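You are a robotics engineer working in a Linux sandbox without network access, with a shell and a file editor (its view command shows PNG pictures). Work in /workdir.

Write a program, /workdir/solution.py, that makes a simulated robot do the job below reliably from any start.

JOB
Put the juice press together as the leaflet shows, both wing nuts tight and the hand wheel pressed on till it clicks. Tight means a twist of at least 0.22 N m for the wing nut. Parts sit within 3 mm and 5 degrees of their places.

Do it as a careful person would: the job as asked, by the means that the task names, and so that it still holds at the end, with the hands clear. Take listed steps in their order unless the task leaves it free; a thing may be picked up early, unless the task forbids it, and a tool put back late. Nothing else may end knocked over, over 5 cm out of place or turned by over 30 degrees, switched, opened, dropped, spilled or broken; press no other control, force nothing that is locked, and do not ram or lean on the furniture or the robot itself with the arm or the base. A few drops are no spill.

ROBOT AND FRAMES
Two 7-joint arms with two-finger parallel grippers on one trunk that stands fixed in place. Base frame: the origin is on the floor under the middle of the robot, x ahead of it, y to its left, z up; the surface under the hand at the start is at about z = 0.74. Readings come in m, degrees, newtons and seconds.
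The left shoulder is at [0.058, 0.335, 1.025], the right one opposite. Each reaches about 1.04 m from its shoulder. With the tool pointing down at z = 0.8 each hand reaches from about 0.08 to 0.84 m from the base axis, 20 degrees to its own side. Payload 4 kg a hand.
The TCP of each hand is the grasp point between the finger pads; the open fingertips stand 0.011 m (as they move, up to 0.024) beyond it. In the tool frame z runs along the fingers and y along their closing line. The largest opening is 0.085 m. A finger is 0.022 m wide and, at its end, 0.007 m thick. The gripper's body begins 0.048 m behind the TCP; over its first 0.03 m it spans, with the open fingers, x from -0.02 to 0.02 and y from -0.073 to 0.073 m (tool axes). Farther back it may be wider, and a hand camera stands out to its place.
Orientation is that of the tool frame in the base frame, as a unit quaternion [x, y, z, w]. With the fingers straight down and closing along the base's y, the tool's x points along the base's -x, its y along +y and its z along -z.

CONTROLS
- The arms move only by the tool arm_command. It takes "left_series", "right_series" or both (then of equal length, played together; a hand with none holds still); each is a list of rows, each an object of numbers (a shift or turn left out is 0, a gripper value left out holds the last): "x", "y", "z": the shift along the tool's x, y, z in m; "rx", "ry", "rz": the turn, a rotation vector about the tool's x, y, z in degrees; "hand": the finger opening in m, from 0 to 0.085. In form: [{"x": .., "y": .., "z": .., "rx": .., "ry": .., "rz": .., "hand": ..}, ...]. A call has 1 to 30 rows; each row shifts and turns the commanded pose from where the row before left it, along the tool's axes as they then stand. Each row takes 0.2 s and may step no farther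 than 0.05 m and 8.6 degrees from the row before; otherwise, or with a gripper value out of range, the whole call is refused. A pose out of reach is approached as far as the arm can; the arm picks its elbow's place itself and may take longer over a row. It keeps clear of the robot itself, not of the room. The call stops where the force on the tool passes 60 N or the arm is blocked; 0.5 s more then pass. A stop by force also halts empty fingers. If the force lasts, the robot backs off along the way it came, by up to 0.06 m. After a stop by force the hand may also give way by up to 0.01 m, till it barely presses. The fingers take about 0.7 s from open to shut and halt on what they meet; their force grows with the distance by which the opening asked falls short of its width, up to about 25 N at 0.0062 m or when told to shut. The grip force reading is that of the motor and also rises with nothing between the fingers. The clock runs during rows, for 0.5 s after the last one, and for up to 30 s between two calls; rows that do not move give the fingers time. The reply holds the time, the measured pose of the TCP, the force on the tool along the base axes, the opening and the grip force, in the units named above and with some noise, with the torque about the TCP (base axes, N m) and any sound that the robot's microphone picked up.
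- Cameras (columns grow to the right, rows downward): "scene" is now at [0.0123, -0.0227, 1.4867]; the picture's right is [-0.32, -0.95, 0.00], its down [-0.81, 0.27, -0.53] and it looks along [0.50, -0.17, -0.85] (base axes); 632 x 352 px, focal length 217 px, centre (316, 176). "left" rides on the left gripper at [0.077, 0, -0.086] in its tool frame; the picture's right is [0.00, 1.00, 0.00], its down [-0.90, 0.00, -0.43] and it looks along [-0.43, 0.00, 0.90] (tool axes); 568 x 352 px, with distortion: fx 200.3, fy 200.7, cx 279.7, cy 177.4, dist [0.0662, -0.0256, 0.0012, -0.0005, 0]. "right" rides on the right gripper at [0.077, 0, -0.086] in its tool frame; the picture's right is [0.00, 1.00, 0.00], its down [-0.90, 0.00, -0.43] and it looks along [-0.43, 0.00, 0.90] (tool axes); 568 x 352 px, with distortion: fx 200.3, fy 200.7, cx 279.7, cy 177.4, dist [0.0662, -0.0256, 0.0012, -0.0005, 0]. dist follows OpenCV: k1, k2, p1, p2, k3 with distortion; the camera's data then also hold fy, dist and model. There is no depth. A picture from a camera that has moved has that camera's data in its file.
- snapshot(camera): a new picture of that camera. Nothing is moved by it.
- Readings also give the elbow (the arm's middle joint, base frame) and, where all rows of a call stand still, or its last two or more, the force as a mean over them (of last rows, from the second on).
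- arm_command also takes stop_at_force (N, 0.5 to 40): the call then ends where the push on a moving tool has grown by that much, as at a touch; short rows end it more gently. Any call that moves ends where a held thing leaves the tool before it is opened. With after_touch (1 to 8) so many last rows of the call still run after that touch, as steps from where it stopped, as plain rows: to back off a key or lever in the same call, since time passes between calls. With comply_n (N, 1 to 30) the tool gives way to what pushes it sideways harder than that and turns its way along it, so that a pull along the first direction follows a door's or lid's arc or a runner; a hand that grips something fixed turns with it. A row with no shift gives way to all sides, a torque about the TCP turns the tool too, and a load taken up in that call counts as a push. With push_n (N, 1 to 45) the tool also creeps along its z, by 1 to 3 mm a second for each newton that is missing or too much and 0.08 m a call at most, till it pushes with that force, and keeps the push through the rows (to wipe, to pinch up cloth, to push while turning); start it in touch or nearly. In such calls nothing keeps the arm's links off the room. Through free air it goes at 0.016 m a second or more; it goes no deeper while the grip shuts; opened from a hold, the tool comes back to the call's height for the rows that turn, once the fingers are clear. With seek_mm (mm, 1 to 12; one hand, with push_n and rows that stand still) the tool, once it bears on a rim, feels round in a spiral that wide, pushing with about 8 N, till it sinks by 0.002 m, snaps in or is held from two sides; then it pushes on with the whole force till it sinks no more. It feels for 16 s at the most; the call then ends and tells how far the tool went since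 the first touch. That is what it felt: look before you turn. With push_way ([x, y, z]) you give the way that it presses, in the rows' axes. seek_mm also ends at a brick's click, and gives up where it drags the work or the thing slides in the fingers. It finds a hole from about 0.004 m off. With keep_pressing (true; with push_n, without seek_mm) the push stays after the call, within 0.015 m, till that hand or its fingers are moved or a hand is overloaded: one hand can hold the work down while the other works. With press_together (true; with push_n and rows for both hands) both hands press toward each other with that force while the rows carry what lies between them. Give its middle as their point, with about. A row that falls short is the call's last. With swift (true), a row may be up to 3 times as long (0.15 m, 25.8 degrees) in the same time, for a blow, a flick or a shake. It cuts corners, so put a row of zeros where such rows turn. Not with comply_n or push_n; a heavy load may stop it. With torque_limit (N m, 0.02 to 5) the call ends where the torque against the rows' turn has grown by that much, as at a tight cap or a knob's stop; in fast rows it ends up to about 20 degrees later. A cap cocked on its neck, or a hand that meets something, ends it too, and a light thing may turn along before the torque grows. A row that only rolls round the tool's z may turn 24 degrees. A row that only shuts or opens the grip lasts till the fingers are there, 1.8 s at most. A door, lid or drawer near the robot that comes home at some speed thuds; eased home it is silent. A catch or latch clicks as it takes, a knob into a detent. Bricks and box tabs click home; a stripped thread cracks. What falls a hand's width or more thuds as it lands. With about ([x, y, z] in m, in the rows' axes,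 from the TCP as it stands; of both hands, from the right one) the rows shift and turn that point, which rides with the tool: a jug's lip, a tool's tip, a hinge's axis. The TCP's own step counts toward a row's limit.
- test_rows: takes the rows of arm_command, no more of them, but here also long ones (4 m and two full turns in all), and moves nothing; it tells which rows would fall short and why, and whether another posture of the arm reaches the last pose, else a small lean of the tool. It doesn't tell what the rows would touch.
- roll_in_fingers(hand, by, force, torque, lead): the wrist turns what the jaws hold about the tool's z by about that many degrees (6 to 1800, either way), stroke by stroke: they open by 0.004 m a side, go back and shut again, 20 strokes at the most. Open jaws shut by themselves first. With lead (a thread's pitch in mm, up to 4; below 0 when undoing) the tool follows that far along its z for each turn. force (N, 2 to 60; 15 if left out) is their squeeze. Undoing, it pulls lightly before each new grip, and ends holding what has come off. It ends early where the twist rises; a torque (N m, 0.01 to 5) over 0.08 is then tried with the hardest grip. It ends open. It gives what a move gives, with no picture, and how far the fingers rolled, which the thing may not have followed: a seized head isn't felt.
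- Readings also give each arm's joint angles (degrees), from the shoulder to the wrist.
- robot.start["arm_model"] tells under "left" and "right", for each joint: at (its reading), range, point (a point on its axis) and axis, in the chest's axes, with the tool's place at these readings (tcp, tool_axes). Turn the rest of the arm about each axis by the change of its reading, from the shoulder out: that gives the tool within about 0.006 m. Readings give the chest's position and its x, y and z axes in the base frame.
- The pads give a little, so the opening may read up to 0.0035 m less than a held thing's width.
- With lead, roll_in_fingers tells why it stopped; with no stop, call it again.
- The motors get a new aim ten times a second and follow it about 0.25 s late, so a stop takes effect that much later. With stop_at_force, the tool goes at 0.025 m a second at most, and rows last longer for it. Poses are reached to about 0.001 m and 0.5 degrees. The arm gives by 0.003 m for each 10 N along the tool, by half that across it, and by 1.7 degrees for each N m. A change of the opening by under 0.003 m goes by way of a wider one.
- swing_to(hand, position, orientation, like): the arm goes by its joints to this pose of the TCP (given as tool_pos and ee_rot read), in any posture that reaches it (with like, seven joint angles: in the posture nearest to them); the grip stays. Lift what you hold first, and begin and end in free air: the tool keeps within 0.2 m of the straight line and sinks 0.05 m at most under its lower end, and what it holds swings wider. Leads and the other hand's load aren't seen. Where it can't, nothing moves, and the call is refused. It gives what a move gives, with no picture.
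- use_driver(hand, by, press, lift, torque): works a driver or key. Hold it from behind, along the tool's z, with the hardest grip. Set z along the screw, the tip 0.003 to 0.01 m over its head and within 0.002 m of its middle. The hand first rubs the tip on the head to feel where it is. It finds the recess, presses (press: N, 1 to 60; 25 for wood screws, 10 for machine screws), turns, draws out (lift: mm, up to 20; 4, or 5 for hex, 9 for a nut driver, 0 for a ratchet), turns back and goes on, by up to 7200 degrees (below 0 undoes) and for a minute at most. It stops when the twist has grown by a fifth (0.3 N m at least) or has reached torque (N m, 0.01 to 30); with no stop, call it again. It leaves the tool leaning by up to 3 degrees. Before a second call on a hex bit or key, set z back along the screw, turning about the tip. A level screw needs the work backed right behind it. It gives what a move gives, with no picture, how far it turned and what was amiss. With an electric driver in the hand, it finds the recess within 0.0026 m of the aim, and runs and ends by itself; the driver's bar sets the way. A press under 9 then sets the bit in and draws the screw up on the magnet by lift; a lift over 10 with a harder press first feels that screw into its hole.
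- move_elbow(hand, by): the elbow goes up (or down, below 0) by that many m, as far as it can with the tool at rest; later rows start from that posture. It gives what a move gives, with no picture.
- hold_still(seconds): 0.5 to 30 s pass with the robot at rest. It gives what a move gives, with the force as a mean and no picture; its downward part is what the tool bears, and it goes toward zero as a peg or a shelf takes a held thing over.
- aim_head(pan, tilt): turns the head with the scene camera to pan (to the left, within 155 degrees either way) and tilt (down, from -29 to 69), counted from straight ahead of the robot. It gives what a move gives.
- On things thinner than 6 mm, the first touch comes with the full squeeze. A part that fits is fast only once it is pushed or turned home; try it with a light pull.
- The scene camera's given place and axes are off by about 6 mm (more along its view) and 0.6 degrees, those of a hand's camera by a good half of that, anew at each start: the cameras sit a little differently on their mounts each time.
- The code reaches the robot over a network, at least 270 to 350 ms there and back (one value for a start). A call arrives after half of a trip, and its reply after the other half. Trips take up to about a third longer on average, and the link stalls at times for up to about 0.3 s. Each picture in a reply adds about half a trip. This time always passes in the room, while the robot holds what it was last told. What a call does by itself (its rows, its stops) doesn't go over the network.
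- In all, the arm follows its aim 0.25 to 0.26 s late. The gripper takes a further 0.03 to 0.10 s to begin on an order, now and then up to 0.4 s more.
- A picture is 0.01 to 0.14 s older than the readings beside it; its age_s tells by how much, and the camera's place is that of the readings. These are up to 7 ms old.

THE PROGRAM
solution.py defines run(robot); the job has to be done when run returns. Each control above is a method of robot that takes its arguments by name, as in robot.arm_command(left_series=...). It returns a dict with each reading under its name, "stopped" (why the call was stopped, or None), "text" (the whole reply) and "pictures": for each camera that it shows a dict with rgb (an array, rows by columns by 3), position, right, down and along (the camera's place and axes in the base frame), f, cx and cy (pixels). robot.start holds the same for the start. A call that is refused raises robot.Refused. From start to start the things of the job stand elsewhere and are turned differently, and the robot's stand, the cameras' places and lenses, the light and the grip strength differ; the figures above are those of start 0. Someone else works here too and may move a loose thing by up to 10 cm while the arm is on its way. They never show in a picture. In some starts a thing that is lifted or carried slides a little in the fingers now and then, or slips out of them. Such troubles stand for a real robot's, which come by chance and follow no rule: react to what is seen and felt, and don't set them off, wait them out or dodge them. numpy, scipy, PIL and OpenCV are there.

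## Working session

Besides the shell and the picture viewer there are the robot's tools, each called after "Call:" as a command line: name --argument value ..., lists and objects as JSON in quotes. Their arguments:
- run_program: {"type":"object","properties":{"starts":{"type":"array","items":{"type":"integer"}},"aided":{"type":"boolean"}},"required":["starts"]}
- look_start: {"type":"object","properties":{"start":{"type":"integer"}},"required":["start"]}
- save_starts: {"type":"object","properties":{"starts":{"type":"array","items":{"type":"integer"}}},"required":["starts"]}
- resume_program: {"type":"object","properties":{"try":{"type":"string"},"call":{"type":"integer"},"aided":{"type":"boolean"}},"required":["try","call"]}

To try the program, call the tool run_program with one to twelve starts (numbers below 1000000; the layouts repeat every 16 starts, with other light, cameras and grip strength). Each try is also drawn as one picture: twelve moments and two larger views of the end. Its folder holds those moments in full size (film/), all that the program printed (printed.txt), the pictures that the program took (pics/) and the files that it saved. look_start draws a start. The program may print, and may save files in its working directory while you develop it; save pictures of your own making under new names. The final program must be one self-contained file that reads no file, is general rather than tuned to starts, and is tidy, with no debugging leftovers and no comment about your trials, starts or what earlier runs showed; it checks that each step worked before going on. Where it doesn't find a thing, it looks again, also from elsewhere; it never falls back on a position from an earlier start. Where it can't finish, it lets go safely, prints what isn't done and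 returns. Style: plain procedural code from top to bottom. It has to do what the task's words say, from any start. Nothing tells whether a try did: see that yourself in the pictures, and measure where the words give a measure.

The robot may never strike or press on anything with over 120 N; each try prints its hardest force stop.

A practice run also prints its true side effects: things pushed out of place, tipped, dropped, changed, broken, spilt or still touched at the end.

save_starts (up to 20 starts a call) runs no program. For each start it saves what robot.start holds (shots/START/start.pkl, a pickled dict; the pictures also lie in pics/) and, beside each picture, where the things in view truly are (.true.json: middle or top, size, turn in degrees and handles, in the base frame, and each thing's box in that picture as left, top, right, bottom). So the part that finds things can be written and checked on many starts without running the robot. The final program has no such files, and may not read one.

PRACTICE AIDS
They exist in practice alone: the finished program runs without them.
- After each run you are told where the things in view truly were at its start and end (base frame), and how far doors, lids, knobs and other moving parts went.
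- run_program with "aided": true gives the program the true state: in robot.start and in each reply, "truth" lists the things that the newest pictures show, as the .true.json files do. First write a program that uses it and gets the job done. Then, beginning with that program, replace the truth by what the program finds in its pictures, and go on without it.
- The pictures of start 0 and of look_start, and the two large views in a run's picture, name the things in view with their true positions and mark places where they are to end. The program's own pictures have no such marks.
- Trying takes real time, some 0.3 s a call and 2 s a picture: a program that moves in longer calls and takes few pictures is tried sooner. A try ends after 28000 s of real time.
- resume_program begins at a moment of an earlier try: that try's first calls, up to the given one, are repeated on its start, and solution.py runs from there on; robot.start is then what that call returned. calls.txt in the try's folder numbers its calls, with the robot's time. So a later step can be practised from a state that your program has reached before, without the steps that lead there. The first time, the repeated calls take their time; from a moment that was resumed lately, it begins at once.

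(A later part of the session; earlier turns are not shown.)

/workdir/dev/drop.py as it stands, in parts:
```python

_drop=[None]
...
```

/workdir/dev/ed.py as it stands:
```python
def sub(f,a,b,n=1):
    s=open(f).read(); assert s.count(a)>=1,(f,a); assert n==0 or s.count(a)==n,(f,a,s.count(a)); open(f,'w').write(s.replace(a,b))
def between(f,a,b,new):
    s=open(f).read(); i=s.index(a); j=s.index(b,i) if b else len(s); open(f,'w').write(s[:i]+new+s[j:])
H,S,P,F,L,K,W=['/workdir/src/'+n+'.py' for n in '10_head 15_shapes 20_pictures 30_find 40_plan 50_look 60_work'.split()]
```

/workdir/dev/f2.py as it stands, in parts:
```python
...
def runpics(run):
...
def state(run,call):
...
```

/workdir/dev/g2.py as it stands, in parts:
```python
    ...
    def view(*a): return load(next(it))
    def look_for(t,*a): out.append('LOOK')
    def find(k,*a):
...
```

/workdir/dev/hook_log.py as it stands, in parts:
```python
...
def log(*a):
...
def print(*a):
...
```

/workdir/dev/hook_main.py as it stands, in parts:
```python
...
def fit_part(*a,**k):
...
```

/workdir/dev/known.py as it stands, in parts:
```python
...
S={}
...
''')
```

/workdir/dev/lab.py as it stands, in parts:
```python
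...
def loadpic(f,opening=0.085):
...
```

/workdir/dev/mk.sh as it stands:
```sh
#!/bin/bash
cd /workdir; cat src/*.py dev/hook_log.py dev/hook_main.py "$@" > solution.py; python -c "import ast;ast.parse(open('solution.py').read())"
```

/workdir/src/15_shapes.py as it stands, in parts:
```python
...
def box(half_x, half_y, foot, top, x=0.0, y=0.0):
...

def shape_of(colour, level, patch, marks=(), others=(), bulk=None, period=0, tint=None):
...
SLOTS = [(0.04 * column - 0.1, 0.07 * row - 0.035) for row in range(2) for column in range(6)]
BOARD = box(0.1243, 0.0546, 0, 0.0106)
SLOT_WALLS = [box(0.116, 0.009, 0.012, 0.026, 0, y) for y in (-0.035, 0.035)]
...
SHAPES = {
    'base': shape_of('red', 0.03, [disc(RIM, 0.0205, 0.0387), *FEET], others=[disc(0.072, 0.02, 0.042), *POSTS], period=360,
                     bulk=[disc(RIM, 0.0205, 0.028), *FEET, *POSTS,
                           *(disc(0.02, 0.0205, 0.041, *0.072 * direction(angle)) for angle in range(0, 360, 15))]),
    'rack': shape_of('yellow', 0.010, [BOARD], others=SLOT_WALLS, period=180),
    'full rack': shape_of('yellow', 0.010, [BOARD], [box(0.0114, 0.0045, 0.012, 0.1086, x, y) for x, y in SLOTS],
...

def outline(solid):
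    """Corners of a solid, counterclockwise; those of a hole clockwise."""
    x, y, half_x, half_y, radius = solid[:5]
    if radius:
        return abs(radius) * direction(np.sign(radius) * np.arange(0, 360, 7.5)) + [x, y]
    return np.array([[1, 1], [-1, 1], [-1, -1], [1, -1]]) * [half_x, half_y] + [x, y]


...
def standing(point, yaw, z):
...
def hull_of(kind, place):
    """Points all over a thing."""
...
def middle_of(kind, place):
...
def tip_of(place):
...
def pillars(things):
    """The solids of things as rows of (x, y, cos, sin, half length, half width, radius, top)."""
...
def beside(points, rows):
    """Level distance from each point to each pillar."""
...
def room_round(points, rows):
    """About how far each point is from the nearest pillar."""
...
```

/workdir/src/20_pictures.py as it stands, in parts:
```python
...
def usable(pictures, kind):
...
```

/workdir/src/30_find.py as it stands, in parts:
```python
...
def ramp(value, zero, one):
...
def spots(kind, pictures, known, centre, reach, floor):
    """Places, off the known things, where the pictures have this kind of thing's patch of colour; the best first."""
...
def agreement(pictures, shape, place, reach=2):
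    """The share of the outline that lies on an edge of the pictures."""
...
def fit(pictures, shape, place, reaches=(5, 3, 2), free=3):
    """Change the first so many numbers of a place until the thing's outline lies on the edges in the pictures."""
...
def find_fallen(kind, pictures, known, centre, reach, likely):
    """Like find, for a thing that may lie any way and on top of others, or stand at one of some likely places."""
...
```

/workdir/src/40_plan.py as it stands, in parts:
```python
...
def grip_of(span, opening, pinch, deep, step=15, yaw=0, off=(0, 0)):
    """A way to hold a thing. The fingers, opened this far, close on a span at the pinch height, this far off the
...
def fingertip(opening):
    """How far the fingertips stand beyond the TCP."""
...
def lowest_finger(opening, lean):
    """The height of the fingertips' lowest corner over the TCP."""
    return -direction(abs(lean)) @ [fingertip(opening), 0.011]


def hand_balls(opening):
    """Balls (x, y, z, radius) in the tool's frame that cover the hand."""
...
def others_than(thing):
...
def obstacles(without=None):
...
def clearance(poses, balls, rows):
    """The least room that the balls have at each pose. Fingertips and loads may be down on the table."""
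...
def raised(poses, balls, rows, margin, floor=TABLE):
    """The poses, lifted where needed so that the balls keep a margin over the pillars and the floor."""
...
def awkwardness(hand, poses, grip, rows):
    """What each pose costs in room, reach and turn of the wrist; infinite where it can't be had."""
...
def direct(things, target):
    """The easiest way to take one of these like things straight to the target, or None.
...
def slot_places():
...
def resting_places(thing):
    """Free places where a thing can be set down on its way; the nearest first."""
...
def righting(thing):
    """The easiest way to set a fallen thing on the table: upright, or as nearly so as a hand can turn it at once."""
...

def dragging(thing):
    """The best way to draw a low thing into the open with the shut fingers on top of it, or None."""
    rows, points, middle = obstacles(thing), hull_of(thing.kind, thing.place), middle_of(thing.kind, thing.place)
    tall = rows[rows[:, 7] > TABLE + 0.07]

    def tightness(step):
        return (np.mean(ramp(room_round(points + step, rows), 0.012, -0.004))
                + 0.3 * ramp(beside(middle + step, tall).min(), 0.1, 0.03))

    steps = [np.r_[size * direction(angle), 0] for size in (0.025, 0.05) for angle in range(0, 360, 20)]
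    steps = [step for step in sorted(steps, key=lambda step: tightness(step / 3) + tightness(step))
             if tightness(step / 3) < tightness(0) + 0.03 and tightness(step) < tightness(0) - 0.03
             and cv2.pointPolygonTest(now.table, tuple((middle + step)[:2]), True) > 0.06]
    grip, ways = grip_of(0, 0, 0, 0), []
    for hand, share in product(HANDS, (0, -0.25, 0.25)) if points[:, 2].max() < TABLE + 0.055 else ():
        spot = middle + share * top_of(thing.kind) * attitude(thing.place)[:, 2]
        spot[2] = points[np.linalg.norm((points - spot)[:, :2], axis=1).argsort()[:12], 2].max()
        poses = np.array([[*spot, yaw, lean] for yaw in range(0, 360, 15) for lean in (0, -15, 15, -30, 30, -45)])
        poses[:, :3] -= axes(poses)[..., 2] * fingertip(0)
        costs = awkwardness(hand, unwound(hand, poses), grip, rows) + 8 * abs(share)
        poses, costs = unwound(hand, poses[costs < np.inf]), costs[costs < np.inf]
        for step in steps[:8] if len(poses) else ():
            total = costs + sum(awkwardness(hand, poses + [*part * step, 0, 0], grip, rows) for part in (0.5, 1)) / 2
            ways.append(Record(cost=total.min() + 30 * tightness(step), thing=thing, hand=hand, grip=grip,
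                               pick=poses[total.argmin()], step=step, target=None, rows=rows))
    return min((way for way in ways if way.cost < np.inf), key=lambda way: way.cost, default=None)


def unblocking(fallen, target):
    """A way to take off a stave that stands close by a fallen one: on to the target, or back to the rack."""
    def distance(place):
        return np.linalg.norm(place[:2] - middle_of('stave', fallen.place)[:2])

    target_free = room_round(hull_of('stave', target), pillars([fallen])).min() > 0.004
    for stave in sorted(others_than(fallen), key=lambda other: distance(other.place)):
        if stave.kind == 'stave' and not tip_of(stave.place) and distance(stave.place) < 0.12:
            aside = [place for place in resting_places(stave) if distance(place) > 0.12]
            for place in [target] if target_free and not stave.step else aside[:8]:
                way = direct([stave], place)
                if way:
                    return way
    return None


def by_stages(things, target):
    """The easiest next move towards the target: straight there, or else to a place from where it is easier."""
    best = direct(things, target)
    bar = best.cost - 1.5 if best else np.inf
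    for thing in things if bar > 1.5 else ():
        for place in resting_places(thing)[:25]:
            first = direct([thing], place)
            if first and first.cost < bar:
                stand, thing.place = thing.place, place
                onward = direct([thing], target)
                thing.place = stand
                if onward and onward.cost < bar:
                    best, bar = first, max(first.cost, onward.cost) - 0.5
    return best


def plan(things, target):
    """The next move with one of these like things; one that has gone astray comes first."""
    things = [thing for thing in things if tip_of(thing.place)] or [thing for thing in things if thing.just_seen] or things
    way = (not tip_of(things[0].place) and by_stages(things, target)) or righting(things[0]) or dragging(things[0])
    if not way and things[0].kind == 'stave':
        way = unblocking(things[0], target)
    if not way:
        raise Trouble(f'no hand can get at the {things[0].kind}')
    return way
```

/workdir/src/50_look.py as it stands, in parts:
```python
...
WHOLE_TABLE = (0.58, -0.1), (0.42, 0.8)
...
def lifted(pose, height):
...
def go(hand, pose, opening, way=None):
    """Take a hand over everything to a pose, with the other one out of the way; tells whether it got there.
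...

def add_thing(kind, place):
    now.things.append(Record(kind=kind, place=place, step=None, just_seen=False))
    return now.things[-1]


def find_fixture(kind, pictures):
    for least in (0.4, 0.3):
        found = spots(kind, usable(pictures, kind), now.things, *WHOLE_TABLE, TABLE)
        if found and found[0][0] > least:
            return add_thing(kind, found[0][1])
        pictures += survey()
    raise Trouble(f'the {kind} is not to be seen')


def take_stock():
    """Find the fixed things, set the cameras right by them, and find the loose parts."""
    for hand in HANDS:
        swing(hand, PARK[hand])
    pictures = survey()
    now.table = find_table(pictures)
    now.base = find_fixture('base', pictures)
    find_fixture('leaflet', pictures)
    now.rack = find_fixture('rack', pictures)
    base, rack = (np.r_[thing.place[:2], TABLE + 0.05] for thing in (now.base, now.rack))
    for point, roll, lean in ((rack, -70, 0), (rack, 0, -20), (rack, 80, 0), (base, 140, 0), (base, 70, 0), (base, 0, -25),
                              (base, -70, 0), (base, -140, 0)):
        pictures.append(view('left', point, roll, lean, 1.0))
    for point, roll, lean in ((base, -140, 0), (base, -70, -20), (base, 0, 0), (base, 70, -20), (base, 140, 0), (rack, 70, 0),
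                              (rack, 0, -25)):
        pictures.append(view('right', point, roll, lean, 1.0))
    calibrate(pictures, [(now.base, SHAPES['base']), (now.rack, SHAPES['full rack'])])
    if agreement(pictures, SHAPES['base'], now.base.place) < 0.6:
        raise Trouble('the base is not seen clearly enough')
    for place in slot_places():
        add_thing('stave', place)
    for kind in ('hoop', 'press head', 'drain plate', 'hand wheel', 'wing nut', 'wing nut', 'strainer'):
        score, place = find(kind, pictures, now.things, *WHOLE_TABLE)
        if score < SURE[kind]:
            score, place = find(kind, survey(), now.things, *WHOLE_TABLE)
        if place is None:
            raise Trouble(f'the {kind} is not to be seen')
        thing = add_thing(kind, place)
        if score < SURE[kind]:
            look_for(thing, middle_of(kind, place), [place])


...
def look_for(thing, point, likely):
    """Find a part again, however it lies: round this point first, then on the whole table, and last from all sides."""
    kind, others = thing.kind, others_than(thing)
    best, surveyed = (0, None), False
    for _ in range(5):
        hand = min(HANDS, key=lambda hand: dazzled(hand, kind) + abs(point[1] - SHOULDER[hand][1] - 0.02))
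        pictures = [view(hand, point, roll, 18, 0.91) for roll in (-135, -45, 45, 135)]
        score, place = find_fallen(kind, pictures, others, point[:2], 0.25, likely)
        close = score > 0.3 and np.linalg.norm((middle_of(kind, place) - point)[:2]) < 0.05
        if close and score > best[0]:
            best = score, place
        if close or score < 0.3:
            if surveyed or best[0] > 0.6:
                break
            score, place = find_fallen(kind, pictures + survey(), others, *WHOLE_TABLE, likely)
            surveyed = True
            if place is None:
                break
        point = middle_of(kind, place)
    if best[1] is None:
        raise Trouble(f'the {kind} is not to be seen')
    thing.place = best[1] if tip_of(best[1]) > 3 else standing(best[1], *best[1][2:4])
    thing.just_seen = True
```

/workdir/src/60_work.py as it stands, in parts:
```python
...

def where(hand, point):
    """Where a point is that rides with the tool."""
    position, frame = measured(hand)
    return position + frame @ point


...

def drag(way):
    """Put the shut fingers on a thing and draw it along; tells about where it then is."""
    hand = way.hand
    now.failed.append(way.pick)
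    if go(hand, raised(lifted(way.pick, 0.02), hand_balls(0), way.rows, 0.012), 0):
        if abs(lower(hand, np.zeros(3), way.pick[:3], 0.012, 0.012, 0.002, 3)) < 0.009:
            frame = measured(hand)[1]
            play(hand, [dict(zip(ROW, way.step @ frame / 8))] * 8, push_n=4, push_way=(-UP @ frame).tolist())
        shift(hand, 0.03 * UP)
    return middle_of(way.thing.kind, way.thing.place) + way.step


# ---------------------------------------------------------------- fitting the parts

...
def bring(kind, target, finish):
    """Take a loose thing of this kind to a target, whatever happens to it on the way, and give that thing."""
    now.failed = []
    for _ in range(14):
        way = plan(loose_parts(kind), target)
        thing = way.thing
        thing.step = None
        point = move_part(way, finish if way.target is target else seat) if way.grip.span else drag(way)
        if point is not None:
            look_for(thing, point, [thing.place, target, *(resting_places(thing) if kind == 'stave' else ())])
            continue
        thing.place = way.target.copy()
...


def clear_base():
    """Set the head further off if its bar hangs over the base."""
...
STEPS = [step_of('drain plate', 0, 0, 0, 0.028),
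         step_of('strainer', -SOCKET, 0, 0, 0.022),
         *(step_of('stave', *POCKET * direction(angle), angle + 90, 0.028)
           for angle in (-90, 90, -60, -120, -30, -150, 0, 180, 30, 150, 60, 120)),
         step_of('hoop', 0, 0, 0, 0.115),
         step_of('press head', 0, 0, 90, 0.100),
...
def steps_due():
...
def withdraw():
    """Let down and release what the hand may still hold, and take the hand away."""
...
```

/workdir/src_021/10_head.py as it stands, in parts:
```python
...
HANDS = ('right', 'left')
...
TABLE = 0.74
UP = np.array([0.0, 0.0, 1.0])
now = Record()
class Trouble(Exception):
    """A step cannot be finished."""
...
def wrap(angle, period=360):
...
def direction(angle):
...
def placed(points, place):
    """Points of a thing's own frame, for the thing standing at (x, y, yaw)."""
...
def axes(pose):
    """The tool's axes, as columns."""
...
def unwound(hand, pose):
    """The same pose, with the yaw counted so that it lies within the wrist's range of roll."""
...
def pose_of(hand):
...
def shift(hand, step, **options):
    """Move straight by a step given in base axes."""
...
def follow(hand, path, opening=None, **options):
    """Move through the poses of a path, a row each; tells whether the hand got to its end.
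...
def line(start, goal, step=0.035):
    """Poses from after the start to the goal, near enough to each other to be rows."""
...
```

```bash
cd /workdir && python - <<'E'
exec(open('dev/ed.py').read())
between(L,"def dragging(thing)","def by_stages",'''def pushing(thing):
    """The best way to push a thing that lies on the table into the open with the shut fingers, or None."""
    rows, points, middle = obstacles(thing), hull_of(thing.kind, thing.place), middle_of(thing.kind, thing.place)
    tall = rows[rows[:, 7] > TABLE + 0.07]

    def tightness(step):
        return (np.mean(ramp(room_round(points + step, rows), 0.012, -0.004))
                + 0.3 * ramp(beside(middle + step, tall).min(), 0.1, 0.03))

    grip, ways = grip_of(0, 0, 0, 0), []
    for size, angle in product((0.025, 0.05), range(0, 360, 20)):
        ahead = np.r_[direction(angle), 0]
        step = size * ahead
        if (tightness(step / 3) > tightness(0) + 0.03 or tightness(step) > tightness(0) - 0.03
                or cv2.pointPolygonTest(now.table, tuple((middle + step)[:2]), True) < 0.06):
            continue
        in_line = points[abs((points - middle) @ np.cross(UP, ahead)) < 0.016]
        spot = middle + (((in_line - middle) @ ahead).min() - 0.018) * ahead
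        poses = np.array([[*spot, yaw, lean] for yaw in range(0, 360, 15) for lean in (0, -15, 15, -30, 30, -45)])
        poses[:, :3] -= axes(poses)[..., 2] * fingertip(0)
        poses[:, 2] = TABLE + 0.003 - lowest_finger(0, poses[:, 4])
        step += 0.008 * ahead
        for hand in HANDS:
            poses = unwound(hand, poses)
            costs = awkwardness(hand, poses, grip, obstacles())
            costs += sum(awkwardness(hand, poses + [*part * step, 0, 0], grip, rows) for part in (0.5, 1)) / 2
            ways.append(Record(cost=costs.min() + 30 * tightness(step), thing=thing, hand=hand, grip=grip,
                               pick=poses[costs.argmin()], step=step, target=None, rows=rows))
    return min((way for way in ways if way.cost < np.inf), key=lambda way: way.cost, default=None)


def unblocking(fallen, target):
    """A way to take off a stave that keeps the hand from a fallen one: on to the target, or back to the rack."""
    def distance(place):
        return np.linalg.norm(place[:2] - middle_of('stave', fallen.place)[:2])

    everything = now.things
    close_by = [thing for thing in others_than(fallen) if thing.kind == 'stave' and distance(thing.place) < 0.12]
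    now.things = [thing for thing in everything if all(thing is not stave for stave in close_by)]
    helps = righting(fallen)
    now.things = everything
    if helps:
        balls = hand_balls(helps.grip.opening)
        target_free = room_round(hull_of('stave', target), pillars([fallen])).min() > 0.004
        for stave in sorted(close_by, key=lambda stave: clearance(helps.pick, balls, pillars([stave]))[0]):
            aside = [place for place in resting_places(stave) if distance(place) > 0.12]
            for place in [target] if target_free and not stave.step else aside[:8]:
                way = not tip_of(stave.place) and direct([stave], place)
                if way:
                    return way
    return None


''')
sub(L,'''    way = (not tip_of(things[0].place) and by_stages(things, target)) or righting(things[0]) or dragging(things[0])
    if not way and things[0].kind == 'stave':
        way = unblocking(things[0], target)
    if not way:
        raise Trouble(f'no hand can get at the {things[0].kind}')
''','''    first = things[0]
    way = (not tip_of(first.place) and by_stages(things, target) or righting(first)
           or first.kind == 'stave' and unblocking(first, target) or pushing(first))
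    if not way:
        raise Trouble(f'no hand can get at the {first.kind}')
''')
sub(H,"def where","def where",0) if 0 else None
sub(L,"    return -direction(abs(lean)) @ [fingertip(opening), 0.011]","    return -direction(np.abs(lean)) @ [fingertip(opening), 0.011]")
between(W,"def drag(way)","# ---------------------------------------------------------------- fitting",'''def push(way):
    """Put the shut fingers down beside a thing and push it along; tells about where it then is."""
    hand = way.hand
    now.failed.append(way.pick)
    if go(hand, raised(lifted(way.pick, 0.02), hand_balls(0), obstacles(), 0.012), 0):
        if follow(hand, line(pose_of(hand), way.pick), stop_at_force=4):
            shift(hand, way.step, stop_at_force=6)
            shift(hand, -0.15 * way.step)
        shift(hand, 0.03 * UP)
    return middle_of(way.thing.kind, way.thing.place) + way.step


''')
sub(W,"else drag(way)","else push(way)")
sub(K,'''        found = spots(kind, usable(pictures, kind), now.things, *WHOLE_TABLE, TABLE)
        if found and found[0][0] > least:
            return add_thing(kind, found[0][1])
''','''        found = [spot for some in (pictures, usable(pictures, kind)) for spot in spots(kind, some, now.things, *WHOLE_TABLE, TABLE)]
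        score, place = max(found, key=lambda spot: spot[0], default=(0, None))
        if score > least:
            return add_thing(kind, place)
''')
sub(K,'''def look_for(''','''def check_rack(pictures):
    """The rack stands loose: if the pictures show it shifted, take that over, for the staves in it too."""
    known = [thing for thing in others_than(now.rack) if thing.kind != 'stave']
    score, place = find('rack', pictures, known, now.rack.place[:2], 0.11)
    if score > 0.4 and agreement(pictures, SHAPES['rack'], place) > agreement(pictures, SHAPES['rack'], now.rack.place) + 0.15:
        place[2] = now.rack.place[2] + wrap(place[2] - now.rack.place[2], 180)
        slots, now.rack.place = slot_places(), place
        for thing, (old, new) in product(others_than(now.rack), zip(slots, slot_places())):
            if np.array_equal(thing.place, old):
                thing.place = new


def look_for(''')
sub(K,'''        score, place = find_fallen(kind, pictures, others, point[:2], 0.25, likely)
''','''        if kind == 'stave':
            check_rack(pictures)
        places = [thing.place, *likely, *(resting_places(thing) if kind == 'stave' else ())]
        score, place = find_fallen(kind, pictures, others, point[:2], 0.25, places)
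''')
sub(K,"*WHOLE_TABLE, likely)","*WHOLE_TABLE, places)")
sub(K,"middle_of(kind, place), [place])","middle_of(kind, place), [])")
sub(W,"[thing.place, target, *(resting_places(thing) if kind == 'stave' else ())]","[target]")
E
cat > dev/g1.py <<'E'
__name__='x'
exec(open('/workdir/dev/f2.py').read())
state('021_start31',139)
th=min([t for t in now.things if t.kind=='stave'],key=lambda t:np.linalg.norm(t.place[:2]-[0.558,0.185]))
th.place=np.array([0.4908,-0.0656,145.4727,0.7582,93.7135,-24.2363])
t0=time.time(); print(righting(th),time.time()-t0)
w=pushing(th); print(w and (w.cost,w.hand,w.pick,w.step),time.time()-t0)
tg=standing(placed(STEPS[3].point,now.base.place),180,TABLE+0.028)
u=unblocking(th,tg); print(u and (u.cost,u.hand,u.thing.place,u.target),time.time()-t0)
fs,ns=runpics('025_start31'); print(len(fs),len(ns))
for call in (139,205,236,251,265,285,345,365):
    state('025_start31',call); P=[loadpic(f) for f,n in list(zip(fs[::-1],ns[::-1]))[::-1] if n>call][:4]
    known = [thing for thing in others_than(now.rack) if thing.kind != 'stave']
    t0=time.time(); s,p=find('rack', P, known, now.rack.place[:2], 0.11)
    print(call,round(s,2),p,p is not None and (agreement(P,SHAPES['rack'],p),agreement(P,SHAPES['rack'],now.rack.place)),time.time()-t0)
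    check_rack(P); print('    ',now.rack.place,[t.place[:2] for t in now.things if t.kind=='stave'][:2])
E
python dev/g1.py
```

```text
None 0.02843165397644043
None 0.3231956958770752
(np.float64(2.910996672294023), 'right', array([  0.5839,   0.0119, 121.9842,   0.752 ,   0.    ,   0.    ]), array([  0.4708,  -0.0983, 180.    ,   0.768 ,   0.    ,   0.    ])) 0.4370920658111572
68 68
139 0.2 [ 0.6053  0.1756 33.144   0.74    0.      0.    ] (np.float64(0.3263377240538595), np.float64(0.570046902991342)) 0.5869433879852295
     [  0.5607   0.1152 121.9842   0.74     0.       0.    ] [array([0.6433, 0.0489]), array([0.6221, 0.0829])]
205 0.21 [  0.6347   0.2559 250.5937   0.74     0.       0.    ] (np.float64(0.19210506699498228), np.float64(0.22672216223220917)) 0.4483630657196045
     [  0.5607   0.1152 121.9842   0.74     0.       0.    ] [array([0.6433, 0.0489]), array([0.6221, 0.0829])]
236 0.14 [ 0.6181  0.1676 36.5394  0.74    0.      0.    ] (np.float64(0.2144003207505492), np.float64(0.04199360824342869)) 0.6488900184631348
     [  0.5607   0.1152 121.9842   0.74     0.       0.    ] [array([0.6433, 0.0489]), array([0.6221, 0.0829])]
251 0.13 [ 0.6523  0.1057 66.1221  0.74    0.      0.    ] (np.float64(0.12212963095246798), np.float64(0.07856285707179914)) 0.506415605545044
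     [  0.5607   0.1152 121.9842   0.74     0.       0.    ] [array([0.6433, 0.0489]), array([0.6221, 0.0829])]
265 0.14 [ 0.6187  0.1671 36.4096  0.74    0.      0.    ] (np.float64(0.20056199991478924), np.float64(0.04273394560918205)) 0.49308133125305176
     [  0.5607   0.1152 121.9842   0.74     0.       0.    ] [array([0.6433, 0.0489]), array([0.6221, 0.0829])]
285 0.12 [ 0.6501  0.0867 38.8672  0.74    0.      0.    ] (np.float64(0.1667342675700261), np.float64(0.05739560506331879)) 0.5385315418243408
     [  0.5607   0.1152 121.9842   0.74     0.       0.    ] [array([0.6433, 0.0489]), array([0.6221, 0.0829])]
345 0.05 [  0.6345   0.1164 240.7413   0.74     0.       0.    ] (np.float64(0.08311517867550985), np.float64(0.07379850470552378)) 0.24701428413391113
     [  0.5607   0.1152 121.9842   0.74     0.       0.    ] [array([0.6433, 0.0489]), array([0.6221, 0.0829])]
365 0.2 [  0.5173   0.1894 128.1358   0.74     0.       0.    ] (np.float64(0.4428817908222076), np.float64(0.15350700329682423)) 0.19830822944641113
     [  0.5607   0.1152 121.9842   0.74     0.       0.    ] [array([0.6433, 0.0489]), array([0.6221, 0.0829])]
```

```bash
cd /workdir && python - <<'E'
exec(open('dev/ed.py').read())
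between(S,"    'full rack'","    'leaflet'","")
sub(S,"def outline(solid):",'''def rack_with(slots):
    """The rack's shape with staves in these slots."""
    return shape_of('yellow', 0.010, [BOARD], [box(0.0114, 0.0045, 0.012, 0.1086, x, y) for x, y in slots], SLOT_WALLS)


def outline(solid):''')
sub(K,"SHAPES['full rack']","rack_with(SLOTS)")
between(K,"def check_rack","def look_for",'''def check_rack():
    """The rack stands loose: see where it is now, and with it the staves in it."""
    standing_in = {index: thing for index, slot in enumerate(slot_places()) for thing in now.things
                   if np.array_equal(thing.place, slot)}
    if standing_in:
        pictures = rack_views()
        shape = rack_with([SLOTS[index] for index in standing_in])
        known = [thing for thing in others_than(now.rack) if thing.kind != 'stave']
        starts = [now.rack.place] + [spot for _, spot in spots('rack', pictures, known, now.rack.place[:2], 0.11, TABLE)[:2]]
        for start in starts:
            start[2] = now.rack.place[2] + wrap(start[2] - now.rack.place[2], 180)
        place = max((fit(pictures, shape, start, (8, 5, 3, 2)) for start in starts), key=lambda place: agreement(pictures, shape, place))
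        if agreement(pictures, shape, place) > agreement(pictures, shape, now.rack.place) + 0.05:
            now.rack.place = place
            for index, thing in standing_in.items():
                thing.place = slot_places()[index]


''')
sub(K,'''        if kind == 'stave':
            check_rack(pictures)
        places = [thing.place, *likely, *(resting_places(thing) if kind == 'stave' else ())]
''','')
sub(K,'''    best, surveyed = (0, None), False
''','''    if kind == 'stave':
        check_rack()
        likely = likely + resting_places(thing)
    likely = likely + [thing.place]
    best, surveyed = (0, None), False
''')
sub(K,"0.25, places)","0.25, likely)")
sub(K,"*WHOLE_TABLE, places)","*WHOLE_TABLE, likely)")
sub(K,"def add_thing",'''def rack_views():
    point = np.r_[now.rack.place[:2], TABLE + 0.05]
    return [view('left', point, roll, lean, 1.0) for roll, lean in ((-70, 0), (0, -20), (80, 0))]


def add_thing''')
sub(K,'''    for point, roll, lean in ((rack, -70, 0), (rack, 0, -20), (rack, 80, 0), (base, 140, 0), (base, 70, 0), (base, 0, -25),
                              (base, -70, 0), (base, -140, 0)):
        pictures.append(view('left', point, roll, lean, 1.0))
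''','''    pictures += rack_views()
    for roll, lean in ((140, 0), (70, 0), (0, -25), (-70, 0), (-140, 0)):
        pictures.append(view('left', base, roll, lean, 1.0))
''')
E
cat > dev/g3.py <<'E'
__name__='x'
exec(open('/workdir/dev/f2.py').read())
rng=np.random.default_rng(0)
for run in sorted(glob.glob('runs/02[01]*')):
    run=run[5:]; st=sorted(glob.glob(f'runs/{run}/state_*.pkl'),key=lambda f:int(re.findall(r'\d+',f)[-1]))
    if not st: continue
    fs,ns=runpics(run); out=[]
    for size in (0,0.004,0.012,0.03,0.08):
        state(run,re.findall(r'\d+',st[0])[-1]); true=now.rack.place.copy()
        P=[loadpic(f) for f in fs[8:11]]; rack_views=lambda:P
        now.rack.place=true+np.r_[size*direction(rng.uniform(0,360)),rng.uniform(-200,200)*size,0,0,0]
        for t,p in zip([t for t in now.things if t.kind=='stave'],slot_places()): t.place=p
        check_rack(); e=now.rack.place-true; out.append(f'{np.linalg.norm(e[:2])*1000:.1f}/{e[2]:.1f}')
    print(run,*out,round(agreement(P,rack_with(SLOTS),true),2))
E
python dev/g3.py
```

```text
020_start19 0.0/0.0 0.1/0.0 0.1/0.0 0.1/0.0 0.1/0.0 0.88
020_start22 0.0/0.0 0.0/-0.0 0.0/-0.0 0.0/-0.0 0.0/-0.0 0.89
020_start23 0.0/0.0 0.2/-0.0 0.2/-0.0 0.2/-0.0 0.2/-0.0 0.88
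020_start36 0.0/0.0 0.1/-0.0 0.1/-0.0 0.1/-0.0 0.1/-0.0 0.89
021_start24 0.0/0.0 0.1/-0.0 0.1/-0.0 0.1/-0.0 0.1/-0.0 0.9
021_start28 0.0/0.0 0.1/-0.1 0.1/-0.1 0.1/-0.1 0.1/-0.1 0.9
021_start30 0.0/0.0 0.0/-0.0 0.0/-0.0 0.0/-0.0 0.0/-0.0 0.9
021_start31 0.0/0.0 0.0/-0.0 0.0/-0.0 0.0/-0.0 0.0/-0.0 0.9
021_start33 0.0/0.0 0.0/-0.0 0.0/-0.0 0.1/-0.0 0.0/-0.0 0.84
021_start41 0.0/0.0 0.1/-0.0 0.1/-0.0 0.1/-0.0 0.1/-0.0 0.87
021_start59 0.0/0.0 0.1/0.0 0.1/0.0 0.1/0.0 0.1/0.0 0.83
```

```bash
cd /workdir && python - <<'E'
exec(open('dev/ed.py').read())
between('dev/known.py',"for f in sorted","open('/workdir/dev/known_stub",'''N={}
for r in sorted(glob.glob('/workdir/runs/*')):
    st=sorted(glob.glob(r+'/state_*.pkl'),key=lambda f:int(re.findall(r'\\d+',f)[-1]))
    if not st or int(re.findall(r'\\d+',st[0])[-1])>53 or 'calibrate' not in open(r+'/log.txt').read(): continue
    n=int(re.search(r'start(\\d+)',r)[1]); S[n%16]=open(st[0],'rb').read(); N[n%16]=n
print(dict(sorted(N.items())))
''')
E
python dev/known.py; cat > dev/e6.py <<'E'

CAP=620
_lf2=look_for
def look_for(thing,point,likely):
    try: _lf2(thing,point,likely)
    finally:
        T=now.robot.last_truth; T=T.get('things',T) if isinstance(T,dict) else T
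        for t in T:
            if t['name'].endswith(thing.kind[-4:]) and all(np.linalg.norm(middle_of(o.kind,o.place)-t['centre'])>0.004 for o in others_than(thing)):
                log('   # TRUE',t['centre'],t.get('size'),t.get('yaw'),'err',((middle_of(thing.kind,thing.place)-t['centre'])*1000).round(1))
def _run(robot):
    k=known(robot); rng=np.random.default_rng(k+SEED); clear_base()
    fit_part(STEPS[0])
    STEPS.pop(1)
    calm=rng.integers(0,7); n=0
    try:
        while steps_due()[0].kind=='stave' and now.reply['time']<TMAX:
            _drop[0]=rng.uniform(0,1) if n>=calm else None; n+=1
            fit_part(steps_due()[0])
    except (Trouble,now.robot.Refused) as e: print('TROUBLE',e)
    withdraw()
SEED,TMAX=300,1150
E
sed -i 's/print(f.look_for {thing.kind}/log(f'"'"'look_for {thing.kind}/' dev/hook_main.py; grep -n look_for dev/hook_main.py; dev/mk.sh dev/known_stub.py dev/drop.py dev/e6.py
```

```text
{0: 0, 1: 33, 2: 2, 3: 19, 4: 20, 5: 5, 6: 22, 7: 23, 8: 24, 9: 41, 10: 26, 11: 11, 12: 28, 13: 13, 14: 30, 15: 31}
14:_lf=look_for
15:def look_for(thing,point,likely):
16:    log(f'look_for {thing.kind} [{now.robot.n}] t{now.reply["time"]:.0f}',point); _save(); _lf(thing,point,likely); log('   # found',thing.place)
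```

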